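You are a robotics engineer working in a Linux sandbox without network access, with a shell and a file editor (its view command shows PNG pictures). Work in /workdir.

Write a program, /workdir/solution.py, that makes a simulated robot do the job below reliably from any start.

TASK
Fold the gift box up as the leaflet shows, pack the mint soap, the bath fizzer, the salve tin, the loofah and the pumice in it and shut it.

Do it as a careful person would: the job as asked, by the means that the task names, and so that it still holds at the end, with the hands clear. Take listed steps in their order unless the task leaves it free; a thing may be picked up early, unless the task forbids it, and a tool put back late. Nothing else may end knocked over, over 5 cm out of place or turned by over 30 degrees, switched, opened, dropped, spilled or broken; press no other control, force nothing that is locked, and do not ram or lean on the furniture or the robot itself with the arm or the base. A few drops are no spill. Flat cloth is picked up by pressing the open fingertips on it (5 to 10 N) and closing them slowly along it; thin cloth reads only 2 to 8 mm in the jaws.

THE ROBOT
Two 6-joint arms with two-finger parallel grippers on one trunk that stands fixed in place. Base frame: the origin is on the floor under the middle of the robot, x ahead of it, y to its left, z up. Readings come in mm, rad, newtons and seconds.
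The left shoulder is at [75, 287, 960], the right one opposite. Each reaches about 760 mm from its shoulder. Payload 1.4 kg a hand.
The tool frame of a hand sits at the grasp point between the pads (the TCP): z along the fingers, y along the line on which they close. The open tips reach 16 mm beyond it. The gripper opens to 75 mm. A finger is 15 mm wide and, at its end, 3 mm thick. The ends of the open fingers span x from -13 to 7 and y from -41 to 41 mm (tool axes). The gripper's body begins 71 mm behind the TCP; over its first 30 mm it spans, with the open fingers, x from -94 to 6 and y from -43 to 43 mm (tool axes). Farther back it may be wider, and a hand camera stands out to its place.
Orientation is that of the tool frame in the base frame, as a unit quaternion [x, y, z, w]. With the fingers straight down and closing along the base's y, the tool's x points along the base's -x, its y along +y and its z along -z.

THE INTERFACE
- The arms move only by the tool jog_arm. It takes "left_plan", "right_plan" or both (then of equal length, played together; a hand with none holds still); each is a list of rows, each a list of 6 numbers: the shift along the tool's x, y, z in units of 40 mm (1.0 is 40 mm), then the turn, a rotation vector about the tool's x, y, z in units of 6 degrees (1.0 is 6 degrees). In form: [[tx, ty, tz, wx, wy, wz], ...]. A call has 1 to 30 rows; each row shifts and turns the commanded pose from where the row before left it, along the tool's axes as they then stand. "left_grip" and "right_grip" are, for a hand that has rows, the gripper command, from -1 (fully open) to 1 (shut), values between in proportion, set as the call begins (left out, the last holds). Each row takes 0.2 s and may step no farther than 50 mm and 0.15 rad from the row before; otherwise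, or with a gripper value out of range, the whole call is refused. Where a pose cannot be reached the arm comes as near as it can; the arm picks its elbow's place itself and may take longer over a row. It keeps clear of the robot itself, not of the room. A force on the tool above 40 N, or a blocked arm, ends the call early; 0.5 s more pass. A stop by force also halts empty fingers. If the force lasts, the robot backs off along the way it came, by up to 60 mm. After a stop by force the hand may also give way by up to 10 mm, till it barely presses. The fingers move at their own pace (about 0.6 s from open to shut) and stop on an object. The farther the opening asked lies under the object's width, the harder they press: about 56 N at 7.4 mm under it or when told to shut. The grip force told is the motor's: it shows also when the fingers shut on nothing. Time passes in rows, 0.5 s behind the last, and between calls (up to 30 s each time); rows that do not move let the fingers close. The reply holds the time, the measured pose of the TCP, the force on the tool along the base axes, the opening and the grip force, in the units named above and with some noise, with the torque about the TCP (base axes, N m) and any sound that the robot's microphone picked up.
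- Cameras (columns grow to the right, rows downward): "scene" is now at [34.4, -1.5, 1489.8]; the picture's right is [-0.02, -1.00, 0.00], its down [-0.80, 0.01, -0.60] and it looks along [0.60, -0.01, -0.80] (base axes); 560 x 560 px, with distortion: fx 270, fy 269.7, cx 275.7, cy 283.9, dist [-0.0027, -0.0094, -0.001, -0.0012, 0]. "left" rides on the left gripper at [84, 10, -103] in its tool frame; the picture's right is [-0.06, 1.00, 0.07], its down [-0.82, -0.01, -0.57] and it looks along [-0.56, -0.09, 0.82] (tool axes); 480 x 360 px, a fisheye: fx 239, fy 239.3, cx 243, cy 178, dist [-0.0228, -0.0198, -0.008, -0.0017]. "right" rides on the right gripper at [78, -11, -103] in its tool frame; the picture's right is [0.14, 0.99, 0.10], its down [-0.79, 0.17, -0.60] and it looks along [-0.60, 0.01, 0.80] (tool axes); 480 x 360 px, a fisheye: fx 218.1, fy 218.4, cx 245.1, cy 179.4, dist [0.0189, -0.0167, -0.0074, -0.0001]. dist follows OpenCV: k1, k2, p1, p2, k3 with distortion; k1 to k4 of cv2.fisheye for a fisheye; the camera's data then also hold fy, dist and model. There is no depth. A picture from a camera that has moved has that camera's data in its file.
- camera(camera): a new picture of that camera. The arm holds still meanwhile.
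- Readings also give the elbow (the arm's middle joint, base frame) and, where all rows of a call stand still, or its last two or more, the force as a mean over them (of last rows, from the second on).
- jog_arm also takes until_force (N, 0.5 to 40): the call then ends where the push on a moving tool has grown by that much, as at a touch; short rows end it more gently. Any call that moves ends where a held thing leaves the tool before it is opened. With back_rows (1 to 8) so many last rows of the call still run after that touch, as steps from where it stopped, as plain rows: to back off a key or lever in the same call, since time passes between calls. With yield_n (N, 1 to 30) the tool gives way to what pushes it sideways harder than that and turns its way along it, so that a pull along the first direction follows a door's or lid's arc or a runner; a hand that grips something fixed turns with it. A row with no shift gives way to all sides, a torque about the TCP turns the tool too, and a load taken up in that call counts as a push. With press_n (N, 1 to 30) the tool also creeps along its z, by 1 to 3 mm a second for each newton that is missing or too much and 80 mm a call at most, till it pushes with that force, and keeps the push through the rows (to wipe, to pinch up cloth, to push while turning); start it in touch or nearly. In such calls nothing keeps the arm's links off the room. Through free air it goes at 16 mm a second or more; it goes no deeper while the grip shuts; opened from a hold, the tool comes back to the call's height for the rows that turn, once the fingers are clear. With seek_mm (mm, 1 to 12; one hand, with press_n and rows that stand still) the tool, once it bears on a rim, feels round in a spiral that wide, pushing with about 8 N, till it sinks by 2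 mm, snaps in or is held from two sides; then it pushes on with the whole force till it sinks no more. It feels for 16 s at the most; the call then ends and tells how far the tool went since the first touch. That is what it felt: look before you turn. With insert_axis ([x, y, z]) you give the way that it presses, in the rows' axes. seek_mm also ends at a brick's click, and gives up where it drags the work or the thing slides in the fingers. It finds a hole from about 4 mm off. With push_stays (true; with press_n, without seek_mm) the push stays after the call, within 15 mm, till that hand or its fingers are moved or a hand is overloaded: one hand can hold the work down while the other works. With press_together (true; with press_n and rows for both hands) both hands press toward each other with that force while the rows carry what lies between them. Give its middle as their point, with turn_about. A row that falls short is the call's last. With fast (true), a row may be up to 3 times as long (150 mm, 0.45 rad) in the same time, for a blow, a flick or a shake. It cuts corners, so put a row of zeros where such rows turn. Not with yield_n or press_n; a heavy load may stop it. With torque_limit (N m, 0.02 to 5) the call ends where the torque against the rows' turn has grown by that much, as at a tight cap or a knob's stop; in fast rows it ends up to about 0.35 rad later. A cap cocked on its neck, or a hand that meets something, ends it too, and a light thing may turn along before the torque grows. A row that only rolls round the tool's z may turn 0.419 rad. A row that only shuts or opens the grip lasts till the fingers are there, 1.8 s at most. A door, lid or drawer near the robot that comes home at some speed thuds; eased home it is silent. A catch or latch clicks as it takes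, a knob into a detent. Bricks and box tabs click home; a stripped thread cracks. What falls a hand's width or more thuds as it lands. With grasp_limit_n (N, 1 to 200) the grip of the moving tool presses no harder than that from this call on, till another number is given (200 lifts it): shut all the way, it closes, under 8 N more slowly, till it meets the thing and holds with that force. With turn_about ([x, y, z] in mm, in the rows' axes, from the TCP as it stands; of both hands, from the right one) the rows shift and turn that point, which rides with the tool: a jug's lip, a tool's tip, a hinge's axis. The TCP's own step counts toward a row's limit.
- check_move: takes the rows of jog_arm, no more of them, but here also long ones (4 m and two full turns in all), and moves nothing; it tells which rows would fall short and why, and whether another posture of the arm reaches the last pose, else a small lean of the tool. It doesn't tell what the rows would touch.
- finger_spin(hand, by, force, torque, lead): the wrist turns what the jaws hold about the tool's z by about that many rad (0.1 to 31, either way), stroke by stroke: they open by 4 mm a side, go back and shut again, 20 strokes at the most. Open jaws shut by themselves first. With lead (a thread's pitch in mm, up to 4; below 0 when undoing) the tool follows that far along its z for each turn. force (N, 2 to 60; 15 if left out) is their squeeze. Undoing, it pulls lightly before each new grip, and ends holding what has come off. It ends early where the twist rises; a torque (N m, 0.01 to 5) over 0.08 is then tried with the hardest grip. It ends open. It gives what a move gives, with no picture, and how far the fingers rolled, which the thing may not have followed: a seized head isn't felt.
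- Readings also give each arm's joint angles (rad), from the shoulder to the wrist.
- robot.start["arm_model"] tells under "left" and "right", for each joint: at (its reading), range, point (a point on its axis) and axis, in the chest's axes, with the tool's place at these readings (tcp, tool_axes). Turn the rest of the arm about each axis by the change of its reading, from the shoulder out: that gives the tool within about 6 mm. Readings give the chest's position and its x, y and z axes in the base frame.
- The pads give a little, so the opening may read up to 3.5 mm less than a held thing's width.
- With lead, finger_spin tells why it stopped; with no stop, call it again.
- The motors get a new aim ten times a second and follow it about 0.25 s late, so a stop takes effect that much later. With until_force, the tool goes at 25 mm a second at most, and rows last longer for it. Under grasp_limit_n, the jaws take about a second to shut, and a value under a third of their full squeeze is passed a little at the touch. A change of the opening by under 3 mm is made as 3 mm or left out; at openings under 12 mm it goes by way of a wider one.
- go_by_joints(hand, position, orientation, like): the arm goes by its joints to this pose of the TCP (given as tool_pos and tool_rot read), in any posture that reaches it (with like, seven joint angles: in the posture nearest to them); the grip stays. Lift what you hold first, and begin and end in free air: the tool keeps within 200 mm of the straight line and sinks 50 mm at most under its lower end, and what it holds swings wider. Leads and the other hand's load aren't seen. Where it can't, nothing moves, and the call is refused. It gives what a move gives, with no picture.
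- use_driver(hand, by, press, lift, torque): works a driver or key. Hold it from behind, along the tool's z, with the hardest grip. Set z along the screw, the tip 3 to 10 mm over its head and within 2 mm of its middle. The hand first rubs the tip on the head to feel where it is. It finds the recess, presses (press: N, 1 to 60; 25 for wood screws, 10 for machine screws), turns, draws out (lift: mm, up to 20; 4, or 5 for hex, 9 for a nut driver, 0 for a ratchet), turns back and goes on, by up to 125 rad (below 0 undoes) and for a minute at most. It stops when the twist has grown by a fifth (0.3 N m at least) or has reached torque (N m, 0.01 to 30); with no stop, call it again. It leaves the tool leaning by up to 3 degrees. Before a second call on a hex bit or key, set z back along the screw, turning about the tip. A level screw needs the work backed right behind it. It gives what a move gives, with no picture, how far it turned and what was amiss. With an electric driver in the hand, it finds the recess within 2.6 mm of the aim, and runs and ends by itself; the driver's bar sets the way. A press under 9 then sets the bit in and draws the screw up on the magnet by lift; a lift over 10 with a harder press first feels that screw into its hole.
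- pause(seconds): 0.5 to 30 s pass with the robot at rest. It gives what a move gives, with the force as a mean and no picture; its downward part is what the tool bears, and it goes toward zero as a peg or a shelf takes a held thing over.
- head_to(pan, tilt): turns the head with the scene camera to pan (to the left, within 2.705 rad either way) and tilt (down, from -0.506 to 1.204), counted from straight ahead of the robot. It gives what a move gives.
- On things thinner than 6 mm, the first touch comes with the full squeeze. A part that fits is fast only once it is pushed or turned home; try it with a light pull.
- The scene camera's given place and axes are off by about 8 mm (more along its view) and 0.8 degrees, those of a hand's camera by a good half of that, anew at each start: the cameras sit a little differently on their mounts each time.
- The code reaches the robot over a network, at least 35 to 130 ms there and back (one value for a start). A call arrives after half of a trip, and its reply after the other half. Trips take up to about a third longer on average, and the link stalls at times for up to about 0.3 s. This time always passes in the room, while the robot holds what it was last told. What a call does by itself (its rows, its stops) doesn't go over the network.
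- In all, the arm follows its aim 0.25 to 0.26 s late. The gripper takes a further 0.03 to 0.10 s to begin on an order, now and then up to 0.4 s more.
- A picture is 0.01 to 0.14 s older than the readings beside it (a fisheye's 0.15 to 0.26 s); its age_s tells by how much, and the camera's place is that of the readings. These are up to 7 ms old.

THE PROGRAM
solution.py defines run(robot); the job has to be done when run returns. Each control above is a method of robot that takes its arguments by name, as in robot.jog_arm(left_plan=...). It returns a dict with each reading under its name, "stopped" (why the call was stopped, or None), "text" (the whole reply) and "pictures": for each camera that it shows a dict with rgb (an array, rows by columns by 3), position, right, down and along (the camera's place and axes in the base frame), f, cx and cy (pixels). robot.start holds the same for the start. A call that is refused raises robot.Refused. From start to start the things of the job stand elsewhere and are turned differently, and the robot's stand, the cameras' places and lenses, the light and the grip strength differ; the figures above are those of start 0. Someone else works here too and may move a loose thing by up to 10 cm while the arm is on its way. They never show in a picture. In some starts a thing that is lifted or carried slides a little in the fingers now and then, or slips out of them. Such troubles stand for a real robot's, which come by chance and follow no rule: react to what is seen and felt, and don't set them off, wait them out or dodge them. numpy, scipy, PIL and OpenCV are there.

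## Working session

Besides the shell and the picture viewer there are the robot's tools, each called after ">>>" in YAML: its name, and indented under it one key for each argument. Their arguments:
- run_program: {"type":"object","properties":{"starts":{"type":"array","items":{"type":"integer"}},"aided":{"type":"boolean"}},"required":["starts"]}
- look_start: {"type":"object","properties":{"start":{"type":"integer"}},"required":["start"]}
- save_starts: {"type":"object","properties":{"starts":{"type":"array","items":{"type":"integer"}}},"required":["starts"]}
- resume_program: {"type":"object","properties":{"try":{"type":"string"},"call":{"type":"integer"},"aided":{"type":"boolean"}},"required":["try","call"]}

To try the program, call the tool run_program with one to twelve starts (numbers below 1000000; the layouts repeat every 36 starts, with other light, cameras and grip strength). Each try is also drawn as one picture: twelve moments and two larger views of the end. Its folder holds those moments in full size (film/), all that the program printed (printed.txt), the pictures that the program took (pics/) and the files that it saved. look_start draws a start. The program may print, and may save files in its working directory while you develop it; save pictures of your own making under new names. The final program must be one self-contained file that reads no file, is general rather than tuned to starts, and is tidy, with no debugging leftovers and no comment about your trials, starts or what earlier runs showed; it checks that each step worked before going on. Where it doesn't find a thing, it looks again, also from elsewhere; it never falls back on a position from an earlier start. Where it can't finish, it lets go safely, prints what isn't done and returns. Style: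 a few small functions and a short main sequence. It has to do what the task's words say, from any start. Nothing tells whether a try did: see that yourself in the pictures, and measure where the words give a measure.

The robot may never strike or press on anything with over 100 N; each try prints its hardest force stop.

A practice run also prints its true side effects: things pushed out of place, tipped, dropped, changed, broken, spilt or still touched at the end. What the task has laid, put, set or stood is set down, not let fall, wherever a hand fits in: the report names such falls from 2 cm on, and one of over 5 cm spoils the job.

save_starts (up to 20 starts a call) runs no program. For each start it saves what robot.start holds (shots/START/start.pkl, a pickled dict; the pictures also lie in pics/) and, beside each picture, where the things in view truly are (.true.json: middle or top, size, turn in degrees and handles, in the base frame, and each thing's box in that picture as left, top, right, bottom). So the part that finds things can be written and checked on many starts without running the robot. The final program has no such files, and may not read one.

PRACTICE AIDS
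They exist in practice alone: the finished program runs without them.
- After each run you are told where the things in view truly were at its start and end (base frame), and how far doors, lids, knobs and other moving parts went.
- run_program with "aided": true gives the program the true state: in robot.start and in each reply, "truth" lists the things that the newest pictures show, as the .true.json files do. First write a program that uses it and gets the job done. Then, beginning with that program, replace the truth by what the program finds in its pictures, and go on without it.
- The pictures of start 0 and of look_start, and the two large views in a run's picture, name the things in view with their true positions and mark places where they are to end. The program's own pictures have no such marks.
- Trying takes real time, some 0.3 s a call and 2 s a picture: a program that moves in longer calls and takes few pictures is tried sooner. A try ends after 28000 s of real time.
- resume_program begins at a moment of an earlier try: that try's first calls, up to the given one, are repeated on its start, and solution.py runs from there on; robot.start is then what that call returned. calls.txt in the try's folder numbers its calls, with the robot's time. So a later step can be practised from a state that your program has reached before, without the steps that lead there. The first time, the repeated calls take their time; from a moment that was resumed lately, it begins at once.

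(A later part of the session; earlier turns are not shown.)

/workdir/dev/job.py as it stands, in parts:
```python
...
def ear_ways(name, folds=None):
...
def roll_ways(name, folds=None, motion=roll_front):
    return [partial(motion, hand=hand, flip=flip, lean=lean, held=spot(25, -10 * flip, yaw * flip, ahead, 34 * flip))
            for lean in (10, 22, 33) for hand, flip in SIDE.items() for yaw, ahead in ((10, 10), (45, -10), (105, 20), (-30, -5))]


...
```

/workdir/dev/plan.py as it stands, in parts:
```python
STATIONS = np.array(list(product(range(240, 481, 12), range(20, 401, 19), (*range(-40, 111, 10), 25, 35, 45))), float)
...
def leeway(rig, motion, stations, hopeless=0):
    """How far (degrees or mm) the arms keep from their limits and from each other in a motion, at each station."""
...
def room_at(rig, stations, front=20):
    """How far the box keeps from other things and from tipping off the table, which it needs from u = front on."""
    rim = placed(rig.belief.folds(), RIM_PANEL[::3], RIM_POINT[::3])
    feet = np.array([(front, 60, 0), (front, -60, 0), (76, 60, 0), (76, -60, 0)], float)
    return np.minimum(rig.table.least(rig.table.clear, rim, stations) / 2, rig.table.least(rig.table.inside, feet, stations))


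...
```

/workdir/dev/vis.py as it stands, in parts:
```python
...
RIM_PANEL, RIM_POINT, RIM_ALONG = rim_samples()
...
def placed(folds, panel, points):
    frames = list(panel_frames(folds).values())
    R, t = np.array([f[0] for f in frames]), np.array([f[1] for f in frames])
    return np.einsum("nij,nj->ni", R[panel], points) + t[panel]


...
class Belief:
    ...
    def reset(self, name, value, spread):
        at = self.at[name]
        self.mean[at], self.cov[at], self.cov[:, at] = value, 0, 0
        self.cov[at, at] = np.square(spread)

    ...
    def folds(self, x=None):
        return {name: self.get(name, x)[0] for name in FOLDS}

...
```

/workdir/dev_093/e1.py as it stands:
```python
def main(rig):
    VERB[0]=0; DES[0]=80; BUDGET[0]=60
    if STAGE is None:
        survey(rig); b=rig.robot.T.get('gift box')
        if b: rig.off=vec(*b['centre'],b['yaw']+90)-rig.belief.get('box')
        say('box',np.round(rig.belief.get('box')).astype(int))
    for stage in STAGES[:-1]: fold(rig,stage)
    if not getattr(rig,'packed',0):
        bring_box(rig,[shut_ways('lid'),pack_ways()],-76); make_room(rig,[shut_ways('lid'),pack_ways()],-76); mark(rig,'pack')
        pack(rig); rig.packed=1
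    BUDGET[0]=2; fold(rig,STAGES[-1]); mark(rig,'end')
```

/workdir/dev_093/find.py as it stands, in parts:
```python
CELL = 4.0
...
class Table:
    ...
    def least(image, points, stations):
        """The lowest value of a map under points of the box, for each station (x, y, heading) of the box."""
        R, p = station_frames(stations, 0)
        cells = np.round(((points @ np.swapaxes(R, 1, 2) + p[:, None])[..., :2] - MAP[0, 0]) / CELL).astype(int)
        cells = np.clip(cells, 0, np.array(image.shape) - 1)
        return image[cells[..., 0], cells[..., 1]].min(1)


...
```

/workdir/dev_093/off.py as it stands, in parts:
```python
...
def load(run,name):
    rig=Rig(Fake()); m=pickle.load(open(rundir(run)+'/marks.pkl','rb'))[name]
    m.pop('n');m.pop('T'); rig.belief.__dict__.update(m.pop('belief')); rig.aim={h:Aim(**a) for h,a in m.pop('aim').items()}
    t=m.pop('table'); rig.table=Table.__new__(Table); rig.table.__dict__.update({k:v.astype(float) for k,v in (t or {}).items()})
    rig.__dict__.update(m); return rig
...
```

>>> run_program:
  starts: [5,10,13,15]
  aided: true

```text
start 5: the program ran to its end; ended at 655 s after 395 calls; force stops 0; side effects: none; picture: runs/097_start5/film.png
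truly, at the start (base frame, mm): gift box middle [275.0, 277.0, 739.0], turned -4.0 degrees; mint soap middle [224.0, -80.0, 756.0], turned 29.0 degrees; gift box inside top [275.0, 279.0, 740.0], turned -4.0 degrees; bath fizzer middle [299.0, -80.0, 757.0], turned 23.0 degrees; salve tin middle [287.0, -11.0, 756.0], turned -37.0 degrees; loofah middle [221.0, -18.0, 759.0]; pumice middle [358.0, -37.0, 757.0], turned 7.0 degrees; gift box right side middle [396.0, 270.0, 739.0], turned to 0.0 degrees (shut 90.0, open 0.0); gift box right back ear middle [402.0, 370.0, 739.0], turned to 0.0 degrees (shut 90.0, open 0.0); treats board middle [290.0, -31.0, 742.0], turned 94.0 degrees; gift box right front ear middle [389.0, 167.0, 739.0], turned to -0.0 degrees (shut 90.0, open 0.0); gift box back wall middle [281.0, 378.0, 739.0], turned to -0.0 degrees (shut 90.0, open 0.0); gift box front wall middle [269.0, 176.0, 739.0], turned to -0.0 degrees (shut 90.0, open 0.0); gift box wall top middle [267.0, 148.0, 739.0], turned to -0.0 degrees (shut 90.0, open 0.0); gift box inner wall middle [265.0, 121.0, 739.0], turned to -0.0 degrees (shut 90.0, open 0.0); gift box right lid wing middle [398.0, 470.0, 739.0], turned to 0.0 degrees (shut 90.0, open 0.0)
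truly, at the end (base frame, mm): gift box middle [289.0, 362.0, 739.0], turned 9.0 degrees; mint soap middle [224.0, -80.0, 756.0], turned 29.0 degrees; gift box inside top [289.0, 364.0, 740.0], turned 9.0 degrees; bath fizzer middle [299.0, -80.0, 757.0], turned 23.0 degrees; salve tin middle [287.0, -11.0, 756.0], turned -37.0 degrees; loofah middle [221.0, -18.0, 759.0]; pumice middle [358.0, -37.0, 757.0], turned 7.0 degrees; gift box lid middle [259.0, 557.0, 739.0], turned to 0.0 degrees (shut 90.0, open 0.0); gift box lid flap middle [245.0, 648.0, 739.0], turned to 0.0 degrees (shut 90.0, open 0.0); gift box back wall middle [274.0, 462.0, 739.0], turned to -0.0 degrees (shut 90.0, open 0.0); gift box left back ear middle [209.0, 423.0, 764.0], turned to 92.0 degrees (shut 90.0, open 0.0); gift box left lid wing middle [149.0, 543.0, 739.0], turned to 0.1 degrees (shut 90.0, open 0.0); gift box right back ear middle [346.0, 449.0, 763.0], turned to 82.3 degrees (shut 90.0, open 0.0); gift box right lid wing middle [368.0, 577.0, 739.0], turned to 0.2 degrees (shut 90.0, open 0.0); gift box left side middle [193.0, 347.0, 763.0], turned to 88.2 degrees (shut 90.0, open 0.0); gift box right side middle [385.0, 377.0, 763.0], turned to 89.9 degrees (shut 90.0, open 0.0)
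truly, parts that move: gift box right side turns from 90 (shut) to 0 (open) degrees: 0 at the start, 0 to 150.1 on the way, 89.9 at the end; gift box right back ear turns from 90 (shut) to 0 (open) degrees: 0 at the start, -36.7 to 145 on the way, 82.3 at the end; gift box right front ear turns from 90 (shut) to 0 (open) degrees: -0 at the start, -36.2 to 163.8 on the way, 92.8 at the end; gift box back wall turns from 90 (shut) to 0 (open) degrees: -0 at the start, -1.4 to 0.8 on the way, -0 at the end; gift box front wall turns from 90 (shut) to 0 (open) degrees: -0 at the start, -0.3 to 38.6 on the way, 19.2 at the end; gift box wall top turns from 90 (shut) to 0 (open) degrees: -0 at the start, -0.2 to 4.3 on the way, 1.3 at the end; gift box inner wall turns from 90 (shut) to 0 (open) degrees: -0 at the start, -0 to 2.8 on the way, 1.3 at the end; gift box right lid wing turns from 90 (shut) to 0 (open) degrees: 0 at the start, 0 to 0.2 on the way, 0.2 at the end

start 10: the program ran to its end; ended at 1287 s after 793 calls; force stops 1, the hardest at 40 N; side effects: none; picture: runs/097_start10/film.png
truly, at the start (base frame, mm): gift box middle [457.0, 112.0, 745.0], turned -103.0 degrees; mint soap middle [342.0, -128.0, 764.0], turned -10.0 degrees; gift box inside top [458.0, 112.0, 747.0], turned -103.0 degrees; bath fizzer middle [408.0, -240.0, 764.0], turned -136.0 degrees; salve tin middle [429.0, -135.0, 764.0], turned -108.0 degrees; loofah middle [325.0, -188.0, 765.0]; pumice middle [330.0, -324.0, 764.0], turned -132.0 degrees; treats board middle [364.0, -220.0, 748.0], turned -17.0 degrees; gift box right front ear middle [330.0, 17.0, 745.0], turned to -0.0 degrees (shut 90.0, open 0.0); gift box inner wall middle [304.0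, 147.0, 745.0], turned to -0.0 degrees (shut 90.0, open 0.0); gift box wall top middle [331.0, 141.0, 745.0], turned to -0.0 degrees (shut 90.0, open 0.0); gift box front wall middle [358.0, 135.0, 745.0], turned to -0.0 degrees (shut 90.0, open 0.0); gift box right side middle [429.0, -6.0, 745.0], turned to 0.0 degrees (shut 90.0, open 0.0); gift box left front ear middle [384.0, 253.0, 745.0], turned to -0.0 degrees (shut 90.0, open 0.0); gift box right back ear middle [527.0, -29.0, 745.0], turned to 0.0 degrees (shut 90.0, open 0.0); gift box back wall middle [555.0, 89.0, 745.0], turned to -0.0 degrees (shut 90.0, open 0.0)
truly, at the end (base frame, mm): gift box middle [343.0, 89.0, 745.0], turned -11.0 degrees; mint soap middle [392.0, 50.0, 758.0], turned 139.0 degrees; gift box inside top [344.0, 91.0, 747.0], turned -11.0 degrees; bath fizzer middle [344.0, 63.0, 758.0], turned -147.0 degrees; salve tin middle [367.0, 117.0, 758.0], turned -162.0 degrees; loofah middle [291.0, 133.0, 759.0]; pumice middle [283.0, 67.0, 758.0], turned -163.0 degrees; treats board middle [364.0, -220.0, 748.0], turned -17.0 degrees; gift box left back ear middle [290.0, 175.0, 769.0], turned to 89.5 degrees (shut 90.0, open 0.0); gift box back wall middle [358.0, 166.0, 770.0], turned to 87.5 degrees (shut 90.0, open 0.0)
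truly, parts that move: gift box right front ear turns from 90 (shut) to 0 (open) degrees: -0 at the start, -27.8 to 152.5 on the way, 89.6 at the end; gift box inner wall turns from 90 (shut) to 0 (open) degrees: -0 at the start, -0 to 108.8 on the way, 97 at the end; gift box wall top turns from 90 (shut) to 0 (open) degrees: -0 at the start, -0 to 97.9 on the way, 82.1 at the end; gift box front wall turns from 90 (shut) to 0 (open) degrees: -0 at the start, -0 to 90.5 on the way, 89.5 at the end; gift box right side turns from 90 (shut) to 0 (open) degrees: 0 at the start, 0 to 148.1 on the way, 90.3 at the end; gift box left front ear turns from 90 (shut) to 0 (open) degrees: -0 at the start, -27 to 152.8 on the way, 89.6 at the end; gift box right back ear turns from 90 (shut) to 0 (open) degrees: 0 at the start, -28 to 158.5 on the way, 89.5 at the end; gift box back wall turns from 90 (shut) to 0 (open) degrees: -0 at the start, -1.7 to 87.5 on the way, 87.5 at the end

start 13: the program ran to its end; ended at 1282 s after 827 calls; force stops 0; side effects: none; picture: runs/097_start13/film.png
truly, at the start (base frame, mm): gift box middle [471.0, 255.0, 749.0], turned -80.0 degrees; mint soap middle [570.0, -103.0, 767.0], turned 77.0 degrees; gift box inside top [473.0, 255.0, 750.0], turned -80.0 degrees; bath fizzer middle [488.0, -118.0, 769.0], turned 86.0 degrees; salve tin middle [559.0, -29.0, 766.0], turned 146.0 degrees; loofah middle [468.0, -34.0, 768.0]; pumice middle [498.0, 41.0, 767.0], turned -108.0 degrees; gift box inner wall middle [318.0, 226.0, 749.0], turned to -0.0 degrees (shut 90.0, open 0.0); gift box wall top middle [344.0, 231.0, 749.0], turned to -0.0 degrees (shut 90.0, open 0.0); gift box front wall middle [372.0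, 236.0, 749.0], turned to -0.0 degrees (shut 90.0, open 0.0); gift box right front ear middle [393.0, 117.0, 749.0], turned to -0.0 degrees (shut 90.0, open 0.0); gift box left front ear middle [349.0, 355.0, 749.0], turned to -0.0 degrees (shut 90.0, open 0.0); gift box right side middle [493.0, 136.0, 749.0], turned to 0.0 degrees (shut 90.0, open 0.0); gift box left side middle [450.0, 374.0, 749.0], turned to 0.0 degrees (shut 90.0, open 0.0); gift box back wall middle [571.0, 273.0, 749.0], turned to -0.0 degrees (shut 90.0, open 0.0); gift box right back ear middle [592.0, 154.0, 749.0], turned to 0.0 degrees (shut 90.0, open 0.0)
truly, at the end (base frame, mm): gift box middle [349.0, 188.0, 749.0], turned -1.0 degrees; mint soap middle [294.0, 168.0, 761.0], turned 110.0 degrees; gift box inside top [349.0, 189.0, 750.0], turned -1.0 degrees; bath fizzer middle [388.0, 156.0, 762.0], turned 175.0 degrees; salve tin middle [300.0, 228.0, 760.0], turned -111.0 degrees; loofah middle [341.0, 166.0, 762.0]; pumice middle [402.0, 226.0, 760.0], turned 61.0 degrees; gift box left back ear middle [282.0, 263.0, 773.0], turned to 89.4 degrees (shut 90.0, open 0.0); gift box back wall middle [351.0, 265.0, 773.0], turned to 87.5 degrees (shut 90.0, open 0.0); gift box right back ear middle [419.0, 260.0, 773.0], turned to 89.5 degrees (shut 90.0, open 0.0); gift box left lid wing middle [258.0, 194.0, 777.0], turned to 92.8 degrees (shut 90.0, open 0.0); gift box lid middle [350.0, 195.0, 796.0], turned to 94.3 degrees (shut 90.0, open 0.0); gift box left side middle [253.0, 190.0, 773.0], turned to 89.8 degrees (shut 90.0, open 0.0); gift box right lid wing middle [441.0, 190.0, 777.0], turned to 92.7 degrees (shut 90.0, open 0.0)
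truly, parts that move: gift box inner wall turns from 90 (shut) to 0 (open) degrees: -0 at the start, -0 to 108.9 on the way, 97.8 at the end; gift box wall top turns from 90 (shut) to 0 (open) degrees: -0 at the start, -0.2 to 98 on the way, 81.2 at the end; gift box front wall turns from 90 (shut) to 0 (open) degrees: -0 at the start, -0.1 to 90.2 on the way, 89.5 at the end; gift box right front ear turns from 90 (shut) to 0 (open) degrees: -0 at the start, -29.8 to 152 on the way, 89.6 at the end; gift box left front ear turns from 90 (shut) to 0 (open) degrees: -0 at the start, -27.2 to 141.8 on the way, 89.6 at the end; gift box right side turns from 90 (shut) to 0 (open) degrees: 0 at the start, 0 to 148.7 on the way, 90.8 at the end; gift box left side turns from 90 (shut) to 0 (open) degrees: 0 at the start, 0 to 147.5 on the way, 89.8 at the end; gift box back wall turns from 90 (shut) to 0 (open) degrees: -0 at the start, -1.2 to 87.5 on the way, 87.5 at the end

start 15: the program ran to its end; ended at 1531 s after 914 calls; force stops 2, the hardest at 40 N; side effects: none; picture: runs/097_start15/film.png
truly, at the start (base frame, mm): gift box middle [350.0, -25.0, 741.0], turned -103.0 degrees; mint soap middle [383.0, -269.0, 760.0], turned 130.0 degrees; gift box inside top [352.0, -26.0, 743.0], turned -103.0 degrees; bath fizzer middle [447.0, -273.0, 761.0], turned 40.0 degrees; salve tin middle [464.0, -338.0, 760.0], turned 5.0 degrees; loofah middle [353.0, -350.0, 762.0]; pumice middle [401.0, -404.0, 761.0], turned 56.0 degrees; gift box front wall middle [252.0, -2.0, 741.0], turned to -0.0 degrees (shut 90.0, open 0.0); gift box wall top middle [225.0, 5.0, 741.0], turned to -0.0 degrees (shut 90.0, open 0.0); gift box inner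 wall middle [198.0, 11.0, 741.0], turned to -0.0 degrees (shut 90.0, open 0.0); gift box right front ear middle [223.0, -119.0, 741.0], turned to -0.0 degrees (shut 90.0, open 0.0); gift box right side middle [322.0, -143.0, 741.0], turned to 0.0 degrees (shut 90.0, open 0.0); gift box left front ear middle [279.0, 116.0, 741.0], turned to -0.0 degrees (shut 90.0, open 0.0); gift box left side middle [378.0, 93.0, 741.0], turned to 0.0 degrees (shut 90.0, open 0.0); gift box back wall middle [449.0, -49.0, 741.0], turned to -0.0 degrees (shut 90.0, open 0.0); gift box right back ear middle [420.0, -166.0, 741.0], turned to 0.0 degrees (shut 90.0, open 0.0)
truly, at the end (base frame, mm): gift box middle [375.0, 99.0, 741.0], turned -16.0 degrees; mint soap middle [413.0, 56.0, 753.0], turned -50.0 degrees; gift box inside top [376.0, 100.0, 743.0], turned -16.0 degrees; bath fizzer middle [386.0, 128.0, 754.0], turned -21.0 degrees; salve tin middle [366.0, 75.0, 753.0], turned 170.0 degrees; loofah middle [327.0, 141.0, 755.0]; pumice middle [311.0, 79.0, 754.0], turned 30.0 degrees; treats board middle [403.0, -342.0, 745.0], turned -15.0 degrees; gift box left back ear middle [330.0, 188.0, 765.0], turned to 89.5 degrees (shut 90.0, open 0.0)
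truly, parts that move: gift box front wall turns from 90 (shut) to 0 (open) degrees: -0 at the start, -0.3 to 90.6 on the way, 89.5 at the end; gift box wall top turns from 90 (shut) to 0 (open) degrees: -0 at the start, -0 to 98.3 on the way, 82.2 at the end; gift box inner wall turns from 90 (shut) to 0 (open) degrees: -0 at the start, -0 to 108.7 on the way, 96.8 at the end; gift box right front ear turns from 90 (shut) to 0 (open) degrees: -0 at the start, -27.8 to 152.3 on the way, 89.8 at the end; gift box right side turns from 90 (shut) to 0 (open) degrees: 0 at the start, 0 to 148.1 on the way, 89.7 at the end; gift box left front ear turns from 90 (shut) to 0 (open) degrees: -0 at the start, -28.6 to 138.6 on the way, 89.6 at the end; gift box left side turns from 90 (shut) to 0 (open) degrees: 0 at the start, 0 to 148.4 on the way, 91.5 at the end; gift box back wall turns from 90 (shut) to 0 (open) degrees: -0 at the start, -1.4 to 88.1 on the way, 88.1 at the end
```

```bash
cd /workdir; cat > dev/L <<'EOF'
#!/usr/bin/env python3
import sys,glob,re
for d in sorted(glob.glob('/workdir/runs/*'))[-int(sys.argv[1]):]:
    s=open(d+'/log.txt').read(); s=re.sub(r' +',' ',s).replace('[ ','[').replace('left','L').replace('right','R').replace('; the commanded pose is now the measured one','')
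    if len(sys.argv)<3:
        s=re.sub(r'!! (\d+) row \d+ \(. hand\): the held thing L the tool; the comman\w*',r'!\1',s); s=re.sub(r'hand out of reach, approached as far as the arm can row \d+ \(row \d+:','OOR',s); s=re.sub(r' \w[fb]e=-[\d/-]+','',s)
        s=re.sub(r'\n\d+ (lift|scoop|bend) \w (-?\d+ )?\w+ > (\w+=[\d/]+) (?=\n)',r' \3',s); s=re.sub(r'\n\d+ carry \w+ (\[[-\d ]+\]) >( \w+=[89]\d(/9\d)?)* (?=\n)',r' \1',s); s=re.sub(r' \d+x\d+ y\d+ s[\d.]+| y\d+','',s)
        s=re.sub(r'\n\d+ take . \[[-\d ]+\] lean\d+ (\w+) \[-?\d -?\d \d+\] put \[[-\d ]+\] \[-?\d -?\d -\d\]',r'\1',s); s=re.sub(r'\n\d+ tuck . \w+ \d+ > (\w+=[789]\d)(/\d+)? (?=\n| \[)',r' \1',s); s=s.replace('\n== mark','==')
    print('#####',d.split('/')[-1],s)
EOF
dev/L 4; cat /tmp/t2.txt | cut -c1-330
```

```text
##### 097_start10 
box [457 113 745 -13]  ls=18 ls=31 ls=64 ls=88
100 carry ll [348 191 -20] >  rs=19
137 lift L rs !! 146 row 6 (L hand): the force on the tool passed its limit at 4 
RECOVER stopped in row 6 (L ha rs=31/25  rs=65 rs=88 lfe=87 lbe=91 [444 115 -40] rbe=91 rfe=87
305 tip L front > front=22  [444 134 -20]
342 roll R 33 ~~ 372 click, click > front=90 top=81 inner=98 
382 carry ll [276 210 -40] >  rw=23 lw=19 lw=35 rw=65 rw=92
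491 carry ll [264 191 -20] > ls=91  lw=66 lw=94
551 carry ll [348 115 70] >  flap=25 flap=66
605 tip L back > back=22 == pack 623 t=1006  [348 96 80]mint pumi salv loof bath 
762 shut L !779 > back=88 lid=94 flap=85 == end 793 t=1287 
##### 097_start13 
box [468 253 747 11]  ls=19 ls=32 ls=64 ls=88 rs=18/22 rs=30/35
134 carry ll [420 305 20] > rs=30  rs=65 rs=88 lfe=80 lbe=91 [348 172 35] rfe=87 [288 362 90]
295 tuck L rbe 85 <r#53:47> 
RECOVER the box is not where it w 
305 tuck L rbe 85 <r#55:52> > rbe=95/100  [408 248 10]
346 tip L front > front=18 
364 roll R 33 ~~ 395 click, click > front=90 top=81 inner=98 lfe=90 rfe=90 
405 carry ll [276 267 0] >  rw=24 lw=21 lw=39 lw=65 lw=93 rw=65 rw=93
550 carry lr [324 248 90] >  flap=26 flap=66 flap=72
623 tip L back > back=22 == pack 641 t=957  [348 191 90]mint pumi 
712 take R [-225 -213 9] lean30 salv [-1 0 8] salv bath loof 
796 shut L !813 > back=88 lid=94 flap=86 rbe=90/100 == end 827 t=1282 
##### 097_start15 
box [350 -25 741 -13]  ls=18 ls=29 ls=63 rs=19
103 lift R rs !! 114 row 4 (R hand): the force on the tool passed its limit at 
RECOVER stopped in row 4 (R h 
121 lift R rs !! 131 row 1 (R hand): the force on the tool passed its limit at 
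RECOVER stopped in row 1 (R h rs=32/22  rs=40 rs=65
174 carry ll [336 134 -30] >  ls=88 rs=88 lfe=79 lbe=95 rbe=90 [372 58 25] rfe=87
340 tip L front > front=20 
358 roll R 22 > front=90 top=70/75 inner=108 lfe=90 
400 lock L > 
415 pinch R 22 ~~ 434 click, click > top=81 inner=98 
445 carry ll [252 134 -40] >  lw=24 lw=41 lw=66 lw=93 rw=24
554 carry ll [288 191 50] > ls=92  rw=42 rw=66 rw=94 flap=25 flap=67
666 tip L back > back=23 == pack 684 t=1082 
685 carry ll [348 96 80] > lbe=91/100 mint pumi loof bath 
817 take L [28 -58 2] lean0 bath [1 41 11] 
839 take L [82 -56 2] lean13 bath [-69 50 11] salv 
879 shut L <r#143:57> !900 > back=88 lid=94 flap=85 rbe=84/95 == end 914 t=1531 
##### 097_start5 <r#5:38> 
box [275 276 738 87]  rs=17 rs=27 rs=68 [240 305 0]
99 carry lr [300 362 -40] >  ls=17 ls=29 ls=67 ls=90/86
189 carry ll [264 191 0] >  rs=89/93
224 tuck L lbe 0 <r#41:54> 
RECOVER the box is not where it w  lbe=93 [300 343 -40]
275 tuck L lfe 100 > ls=91 lfe=84/92  [264 191 0]
315 carry lr [288 362 100] <s#59:60> >  rbe=82 rfe=94
378 tip L front > front=19 
END there is no room to work on the box 
0 -40:348-456/305-400 -30:336-420/267-400 -20:336-396/267-400 -10:324-372/229-400 0:312-348/229-400 10:336-336/305-400
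   [(0, -5, [50, 40, 70, 36, -27], [312, 229, 0]), (0, -5, [50, -40, 90, 45, -18], [348, 324, -40]), (0, -5, [0, -40, 80, 27, -36], [324, 229, -10])]
25 -40:348-480/305-400 -30:336-456/267-400 -20:336-432/267-400 -10:324-408/229-400 0:312-384/210-400 10:336-372/286-400 20:348-348/362-400
   [(0, -5, [50, 0, 50, 36, 9], [312, 248, 0]), (0, -5, [50, -40, 40, 45, 18], [324, 267, -10]), (0, -5, [50, -40, 20, 45, 9], [324, 305, 0])]
50 -40:348-480/305-400 -30:336-456/267-400 -20:336-420/267-400 -10:324-396/229-400 0:312-372/191-400 10:324-360/229-400 20:336-336/286-305
   [(0, 4, [-60, -40, 80, 27, -18], [336, 286, 20]), (0, -5, [50, 0, -20, -9, 45], [396, 343, -40]), (0, -5, [50, -40, 90, 0, -45], [312, 191, 0])]
85 -40:348-432/305-343 -30:336-444/267-381 -20:336-408/267-400 -10:324-372/267-400 0:324-348/305-400
   [(0, -5, [0, 40, -30, 0, 45], [348, 286, -20]), (0, -5, [0, 0, 20, 18, 36], [372, 305, -30]), (0, -5, [0, 0, -30, -9, 36], [336, 324, -10])]
120 
-25 -40:384-432/305-400 -30:348-396/267-400 -20:336-372/286-400 -10:324-336/305-400 0:324-324/362-400
   [(0, -5, [50, -40, -40, -9, 45], [372, 324, -30]), (0, -5, [-170, -40, 0, 0, 45], [396, 305, -40]), (0, -6, [-170, -80, 30, -9, 36], [348, 267, -30])]
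```

```bash
cd /workdir; cat > /tmp/t3.py <<'EOF'
exec(open('/tmp/t.py').read().split("st=STATIONS")[0])
def show(tag,st,m): print(tag,' '.join('%d:%d-%d/%d-%d'%(h,*np.c_[st[k].min(0),st[k].max(0)][:2].ravel()) for h in np.unique(st[:,2]) if (k:=m&(st[:,2]==h)).any()),flush=True)
if sys.argv[1]=='9':
    st=np.array(list(product(range(240,521,12),range(20,480,19),range(-180,180,10))),float); st=st[room_at(rig,st,-20)>2]
    W=ear_ways('right back ear'); l=np.array([leeway(rig,w,st) for w in W]); show('9',st,l.max(0)>4); print([(W[k].keywords['hand'],W[k].keywords['yaw'],k%11,int(n)) for k,n in enumerate((l>4).sum(1)) if n])
else:
    rig=load('97_5','378'); rig.belief.reset('front',20,0)
    st=np.array(list(product(range(240,521,10),range(120,420,10),range(-180,180,5))),float); rim=placed(rig.belief.folds(),RIM_PANEL[::3],RIM_POINT[::3])
    sd=rig.table.clear-CELL*cv2.distanceTransform((rig.table.clear==0).astype(np.uint8),cv2.DIST_L2,5); c=rig.table.least(sd,rim,st); st,c=st[c>-25],c[c>-25]
    W=roll_ways('front'); l=np.array([leeway(rig,w,st) for w in W]); 
    for th in (0,-12,-24): show(f'5 clear>{th}',st,(l.max(0)>4)&(c>th)); k=np.argmax(l.max(0)*(c>th)); print('  ',st[k],l[:,k].max().round(),l[:,k].argmax(),rim[np.argmin([rig.table.least(sd,r[None],st[k:k+1])[0] for r in rim])])
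EOF
export OMP_NUM_THREADS=1; python3 /tmp/t3.py 9 > /tmp/o9 & python3 /tmp/t3.py 5; wait; cat /tmp/o9; dev/T 97_15 110-114 127-131; dev/T 97_10 143-146
```

```text
5 clear>0 
   [ 240.  130. -175.] -9.0 4 [-99.8  98.   10. ]
5 clear>-12 35:320-320/220-220
   [320. 220.  35.] 6.0 22 [305.6 -76.    1.5]
5 clear>-24 35:320-330/210-270 40:330-330/210-250
   [330. 210.  35.] 8.0 22 [305.6 -76.    1.5]
9 
[]
110 r 0,-70,27 d -2,0,-2 F -2,-1,0 w75  [ 0 -1 -1] 0.1
111 r 0,-70,27 d 1,1,-1 F 3,2,-1 w75  
112 r 0,-70,27 d 1,1,-1 F 0,-1,0 w75  
113 r 0,-70,27 d 0,0,-1 F 3,3,-2 w75  
127 r 0,-70,27 d -1,0,0 F -1,-1,0 w75  
128 r 0,-70,3 d -4,-4,-3 F 2,1,22 w75  
129 r 0,-70,3 d -3,-5,-2 F 1,1,23 w71  [ 0 -2 -1] 0.1
130 r 0,-70,3 d -1,-2,-2 F 0,-1,24 w56 rs=68 [ 1 0 -1] 0.1
143 l 0,-69,27 d -1,0,0 F 0,-1,0 w75  [-2 -2 -1] -0.1
144 l 0,-69,3 d 0,-3,0 F 0,-1,26 w75  
145 l 0,-69,3 d 0,-3,0 F -2,1,23 w69  [-1 -4 -1] -0.1
```

```bash
cd /workdir && wc -l dev/*.py && cat dev/mk.py && cat dev/main.py && cat dev/e1.py && cat dev/dbg.py
```

```text
    21 dev/cal.py
   119 dev/dbg.py
    40 dev/dry.py
    10 dev/e1.py
     6 dev/e2.py
     4 dev/ed.py
    42 dev/ev.py
    15 dev/feas.py
   216 dev/find.py
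   307 dev/job.py
   110 dev/kin.py
   103 dev/main.py
     7 dev/mk.py
    15 dev/mont.py
    30 dev/off.py
   172 dev/pack.py
   186 dev/plan.py
    43 dev/replay.py
   298 dev/rig.py
     9 dev/shares.py
     8 dev/tab.py
    14 dev/tops.py
   353 dev/vis.py
  2128 total
import zlib,sys,pickle,base64,glob,os
exp=sys.argv[1]; res='None'; st='None'
if len(sys.argv)>2:
    run=glob.glob(f'/workdir/runs/{int(sys.argv[2].split("_")[0]):03d}_start{sys.argv[2].split("_")[1] if "_" in sys.argv[2] else "*"}')[0]; m=pickle.load(open(run+'/marks.pkl','rb'))[sys.argv[3]]
    res=repr(base64.b64encode(zlib.compress(pickle.dumps(m)))); st=repr(sys.argv[3]); print(os.path.basename(run),'call',m['n'])
parts=[p for p in ('kin','vis','find','rig','plan','job','pack','main','dbg') if os.path.exists(f'/workdir/dev/{p}.py')]
open('/workdir/solution.py','w').write(''.join(open(f'/workdir/dev/{p}.py').read() for p in parts)+f'RESUME={res}\nSTAGE={st}\n'+open(f'/workdir/dev/{exp}.py').read())


Stage = namedtuple("Stage", "task panels least ways front")
FOLDING = [
    Stage("raise the sides", ("left side", "right side"), 85, crease_ways, -20),
    Stage("tuck in the ears", [name for name in FOLDS if "ear" in name], 66, ear_ways, -20),
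    Stage("crease the front wall", ("front",), 11, tip_ways, -115),
    Stage("roll the inner wall over", ("front",), 84, roll_ways, -72),
    Stage("press the tabs home", ("top",), 80, lock_ways, -72),
    Stage("fold the wings", ("left wing", "right wing"), 85, crease_ways, 20),
    Stage("fold the flap", ("flap",), 68, crease_ways, 20),
    Stage("crease the back wall", ("back",), 12, tip_ways, 20),
]
SHUTTING = Stage("shut the lid", ("lid",), 82, shut_ways, -76)
STAGES = FOLDING + [SHUTTING]


def calibrate(rig, hand):
    """Learn an arm's and its camera's errors from three looks at the blank."""
    s, (_, middle) = SIDE[hand], rig.belief.box()
    toward = (middle - SHOULDER[hand]) * (1, 1, 0)
    near = middle - unit(toward) * max(np.linalg.norm(toward) - 480, 0)
    for x, y, z, *orientation in ((-10, 0, 130, -20, 0, 0), (0, 40, 70, -80, 10, 0), (0, 70, 70, 0, 5, -30)):
        place = vec(max(near[0], 330), *near[1:]) + (x, s * y, z)
        rig.travel(hand, Aim(place, hand_turn(*vec(*orientation) * (s, 1, s))), BASE, speed=220)
        rig.belief.see_box(rig.picture(hand))
    rig.park(hand)


def survey(rig):
    """Find the blank and the free room round it."""
    rig.move({hand: [PARK[hand]] for hand in SIDE}, frame=BASE)
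    rig.belief.reset("box", (390, 150, 740, 30), (10, 10, 8, 2))
    rig.overview(lost=True)
    for hand in SIDE:
        calibrate(rig, hand)
    view = rig.overview()
    rig.table = Table(rig.belief, view)


def outcomes_of_stop(name, folds):
    """How the box may be folded after the work on a panel was broken off."""
    if name in ("front", "top") and folds["inner"] > 90:
        return [{}]
    return [{}, *({name: (angle, 12)} for angle in (25, 55, 85)), *{"front": [SPRUNG], "lid": [AJAR, CLOSED]}.get(name, [])]


def fold(rig, stage):
    """Work on a stage's panels, the handiest first, until each is seen to stand at its angle by itself."""
    later = ([after.ways(name) for after in STAGES[STAGES.index(stage) + 1:] for name in after.panels if name != "top"] + [pack_ways()])[:3]
    for _ in range(4 + 6 * len(stage.panels)):
        folds = rig.belief.folds()
        left = [name for name in stage.panels if folds[name] < stage.least]
        if not left:
            return
        name = max(left, key=lambda name: min(leeways_here(rig, stage.ways(name, folds)).max(), ENOUGH))
        left.sort(key=name.__ne__)
        try:
            perform(rig, name, [stage.ways(name, folds), *map(stage.ways, left), *later], stage.front)
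        except Stopped:
            recover(rig, outcomes_of_stop(name, rig.belief.folds()))
    raise Unfinished("the card does not stay folded")


def fill(rig):
    """Stand the box where it can be packed and shut, and pack it."""
    steps = [shut_ways("lid"), pack_ways()]
    if not rig.packed:
        bring_box(rig, steps, SHUTTING.front)
        make_room(rig, steps, SHUTTING.front)
    pack(rig)


def persist(rig, step):
    """Carry a step through, taking it up again after a stop."""
    for _ in range(3):
        try:
            return step(rig)
        except Stopped:
            recover(rig)
    raise Unfinished("the hands are stopped again and again")


def withdraw(rig):
    for action in (rig.let_go, *[partial(rig.park, hand) for hand in SIDE]):
        with suppress(Stopped):
            action()


def run(robot):
    rig = Rig(robot)
    steps = {"find the blank": survey,
             **{stage.task: partial(fold, stage=stage) for stage in FOLDING},
             "pack the treats": fill,
             SHUTTING.task: partial(fold, stage=SHUTTING)}
    try:
        for task in list(steps):
            persist(rig, steps[task])
            del steps[task]
    except Unfinished as trouble:
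        print(f"Not done, as {trouble}: {', '.join(steps)}.")
    finally:
        withdraw(rig)
def main(rig):
    VERB[0]=0; DES[0]=80; BUDGET[0]=60
    if STAGE is None:
        persist(rig,survey); b=rig.robot.T.get('gift box')
        if b: rig.off=vec(*b['centre'],b['yaw']+90)-rig.belief.get('box')
        say('box',np.round(rig.belief.get('box')).astype(int))
    for stage in FOLDING: persist(rig,partial(fold,stage=stage))
    if len(rig.packed)<5:
        mark(rig,'pack'); persist(rig,fill)
    BUDGET[0]=3; persist(rig,partial(fold,stage=SHUTTING)); mark(rig,'end')


import zlib, traceback, pickle, copy, base64, time
np.set_printoptions(precision=1,suppress=True,linewidth=200)
SHORT={'front wall':'front','wall top':'top','inner wall':'inner','back wall':'back','lid flap':'flap','left lid wing':'left wing','right lid wing':'right wing'}
ABBR=lambda k:''.join(w[0] for w in k.split()) if ' ' in k else k
class Spy:
    def __init__(s,robot): s.r=robot; s.Refused=robot.Refused; s.T={}; s.cur={}; s.n=0; s.snd=[]; s.start=s.note(robot.start)
    def note(s,r):
        s.cur={t['name']:t for t in r.get('truth',[])}; s.T.update(s.cur)
        for k,v in r.items():
            if 'out of reach' in k or (k=='stopped' and v): say('  !!',s.n,k if k!='stopped' else '',str(v).replace('stopped in ','')[:62],nl='')
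            if 'sound' in k or 'hear' in k: say('~~',s.n,v,nl='')
        return r
    def __getattr__(s,k):
        def f(**kw):
            r=getattr(s.r,k)(**kw); s.n+=1; return s.note(r)
        return f
LOG=[]; DES=[15]; LAST={}
def say(*a,nl='\n'):
    with open('log.txt','a') as f: print(nl+str(a[0]),*a[1:],file=f,end=' ')
def tfolds(T):
    return {SHORT.get(k[9:],k[9:]):t['now'] for k,t in T.items() if 'now' in t}
def tbox(rig):
    b=rig.robot.cur.get('gift box')
    if not b: return ''
    R,p=rig.belief.box(); d=np.round(R.T@(vec(*b['centre'])-p-vec(0,0,1.5))).astype(int)
    return f"{d} {((b['yaw']+90-rig.belief.get('box')[3]+180)%360-180) if 'yaw' in b else 99:.1f}"+(f" tilt{b['tilt']}" if b.get('tilt') else '')
def newbox(rig):
    t=tbox(rig); o=LAST.get('box'); LAST['box']=t or o; return '' if t==o else t
def sh(rig,h=None,tag=''):
    R,p=rig.belief.box(); o=[]
    for h in ([h] if h else SIDE):
        o+=[h[0],np.round(R.T@(rig.aim[h].place-p)).astype(int),np.round(rig.where(h)).astype(int),'F',np.round(R.T@rig.reading[h+'_ft_force']).astype(int),f'w{rig.opening(h):.0f}','L',np.round(np.degrees(np.arcsin((R.T@rig.belief.tool(h,rig.joints(h))[1])[:2,2]))).astype(int)]
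    o+=[f'DESYNC{h[0]}{d:.0f}' for h in SIDE for d in [np.linalg.norm(rig.felt_command(h)[0]-rig.command[h][0])] if d>DES[0]]
    g=gap(*[arm_balls(h,*rig.read_pose(h)) for h in SIDE]); o+=[f'gap{g:.0f}'] if g<25 else []
    say(rig.robot.n,tag,*o,'|',newbox(rig),' '.join(f'{ABBR(k)}={v:.1f}' if abs(v)<10 else f'{ABBR(k)}={v:.0f}' for k,v in sorted(tfolds(rig.robot.cur).items()) if abs(v-LAST.get(k,0))>.7)); LAST.update({k:v for k,v in tfolds(rig.robot.cur).items() if abs(v-LAST.get(k,0))>.7})
_see=Belief.see_box; _pic=Rig.picture; _move=Rig.move
SEE=[0.6]; TRACE=[]; RIG=[]; VERB=[1]
def picture(rig,cam):
    v=_pic(rig,cam); LOG.append(dict(n=rig.robot.n,name=cam,pic=v.lens,tool=rig.read_pose(cam) if cam in SIDE else None,before=(rig.belief.mean.copy(),rig.belief.cov.copy()),truth=dict(rig.robot.cur),T=dict(rig.robot.T),off=getattr(rig,'off',None),where=[f.name for f in traceback.extract_stack()[-7:-1]],q={h:rig.joints(h) for h in SIDE},w={h:rig.opening(h) for h in SIDE})); v.index=len(LOG)-1; return v
def see_box(b,view,*a,**k):
    LOG[view.index].setdefault('fits',[]).append((b.mean.copy(),b.cov.copy())); LOG[view.index]['before']=LOG[view.index]['fits'][0]
    r=_see(b,view,*a,**k); LOG[view.index]['after']=b.mean.copy(); LOG[view.index].setdefault('shares',[]).append(r)
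    if r<SEE[0] and view.index and len(LOG[view.index]['shares'])==1: say(f'<{view.name[0]}#{view.index}:{100*r:.0f}>',nl='')
    return r
def where(self, hand, point=None):
    (p, R), (box_R, box_p) = self.belief.tool(hand, self.joints(hand)), self.belief.box()
    return box_R.T @ (p + R @ (self.aim[hand].point if point is None else vec(*point)) - box_p)
Rig.where=where
def move(rig,paths,*a,**k):
    r=_move(rig,paths,*a,**k)
    R,p=rig.belief.box()
    for h in paths: TRACE.append(dict(n=rig.robot.n,h=h,at=[(f.name,f.line) for f in traceback.extract_stack()[-5:-1] if f.name not in('go','move','travel')][-1],aim=R.T@(rig.aim[h].place-p),pos=rig.where(h),F=R.T@rig.reading[h+'_ft_force'],push=R.T@rig.aim[h].force,w=rig.opening(h),folds=tfolds(rig.robot.T),box=tbox(rig)))
    if VERB[0]: sh(rig,list(paths)[0] if len(paths)==1 else None)
    return r
Belief.see_box=see_box; Rig.picture=picture; Rig.move=move
MARKS={}
def mark(rig,name,loud=1):
    rig.reading=rig.robot.pause(seconds=0.5)
    MARKS[name]=copy.deepcopy(dict({k:v for k,v in rig.__dict__.items() if k not in('tries','robot','reading','belief','aim','table','packed')},packed=[t.__dict__ for t in rig.packed],table=rig.table and {k:np.asarray(v).clip(-999,255).astype(np.uint8) if k!='board' else v for k,v in rig.table.__dict__.items()},n=rig.robot.n,T=rig.robot.T,belief=rig.belief.__dict__,aim={h:a.__dict__ for h,a in rig.aim.items()}))
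    if loud: say('== mark',name,rig.robot.n,f"t={rig.reading['time_s']:.0f}")
def begin(robot):
    rig=Rig(Spy(robot)); RIG[:]=[rig]
    if RESUME:
        m=pickle.loads(zlib.decompress(base64.b64decode(RESUME))); rig.robot.n=m.pop('n'); rig.robot.T=m.pop('T'); rig.belief.__dict__.update(m.pop('belief')); rig.aim={h:Aim(**a) for h,a in m.pop('aim').items()}; t=m.pop('table'); rig.table=Table.__new__(Table); rig.table.__dict__.update({k:v.astype(float) for k,v in (t or {}).items()}); rig.packed=[Treat(**t) for t in m.pop('packed',[]) or []] if not isinstance(m.get('packed'),int) else [Treat((0,0,0),0,40,40)]*5*m.pop('packed'); rig.__dict__.update(m)
    return rig
def run(robot):
    rig=begin(robot)
    try: main(rig)
    except (Unfinished,SystemError) as e: say('END',e)
    except Exception: say(traceback.format_exc()[-700:])
    finally:
        pickle.dump(LOG,open('log.pkl','wb')); pickle.dump(TRACE,open('trace.pkl','wb')); pickle.dump(MARKS,open('marks.pkl','wb'))
_perform=perform; _carry=carry; _pause=Rig.pause; _recover=recover; _review=Rig.review; _transfer=transfer; _fold=fold
def recover(rig,*a):
    import sys
    say('RECOVER',str(sys.exc_info()[1])[:25]); _recover(rig,*a); say(changes(rig),nl='')
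def carry(rig,hand,side,grip,station):
    mark(rig,str(rig.robot.n+1),0); say(rig.robot.n,'carry',hand[0]+side[0],station.astype(int)); _carry(rig,hand,side,grip,station)
def told(way):
    def f(rig):
        if isinstance(rig,Rig):
            mark(rig,str(rig.robot.n+1),0)
            say(rig.robot.n,way.func.__name__.split('_')[0],*[ABBR(v) if k=='name' else v[0].upper() if k=='hand' else v for k,v in way.keywords.items() if k in('hand','name','yaw','lean') and (v!=0 or k=='yaw')])
        way(rig)
    f.func=way.func
    return f
def changes(rig,th=3,bel=1):
    B=rig.belief.folds(); T=tfolds(rig.robot.T); o=[]
    for k in FOLDS:
        t=T.get(k,0) if T else B[k]
        if abs(t-LAST.get(k,0))>th or bel and abs(B[k]-LAST.get('b'+k,0))>th:
            o.append(f'{ABBR(k)}={t:.0f}'+(f'/{B[k]:.0f}' if bel and abs(B[k]-t)>3.5 else '')); LAST[k]=t
            if bel: LAST['b'+k]=B[k]
    return ' '.join(o)
def review(rig,*a):
    _review(rig,*a); b=rig.robot.cur.get('gift box'); say('>',changes(rig),nl='')
    if b and hasattr(rig,'off'):
        d=vec(*b['centre'],b['yaw']+90)-rig.belief.get('box')-rig.off; d[3]=(d[3]+180)%360-180
        if np.hypot(*d[:2])>7 or abs(d[3])>3 or abs(d[2])>7: say('ERR',np.round(d).astype(int),nl='')
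        rig.off=rig.off+0.4*d
BUDGET=[999]
def perform(rig,name,steps,*a,**k):
    BUDGET[0]-=1
    if BUDGET[0]<0: raise SystemError('budget')
    return _perform(rig,name,[[told(w) for w in steps[0]],*steps[1:]],*a,**k)
def pause(rig,s):
    _pause(rig,s)
    if s>1 and VERB[0]: say('(',changes(rig,9,0),')',nl='')
Rig.pause=pause; Rig.review=review
ITEMS=('pumice','mint soap','loofah','salve tin','bath fizzer')
def nearest(rig,place):
    R,p=rig.belief.box(); c=[(np.linalg.norm((d:=R.T@(vec(*t['centre'])-p-rig.off[:3])-place)[:2]),n,d,t) for n,t in rig.robot.cur.items() if n in ITEMS]
    if not c: return ''
    _,n,d,t=min(c); return f"{n[:4]} {np.round(d).astype(int)} y{(t.get('yaw',0)-rig.belief.get('box')[3])%180:.0f}"+(f" tilt{t['tilt']}" if t.get('tilt') else '')
def transfer(rig,t,hand,pick,put):
    say(rig.robot.n,'take',hand,np.round(t.place).astype(int),f'{t.length}x{t.width} y{t.heading%180:.0f} s{t.score:.2f} lean{np.degrees(np.arccos(-pick.R[2,2])):.0f}',nearest(rig,t.place))
    _transfer(rig,t,hand,pick,put); say('put',np.round(put.place[:2]).astype(int),nearest(rig,put.place)[4:],nl='')
```

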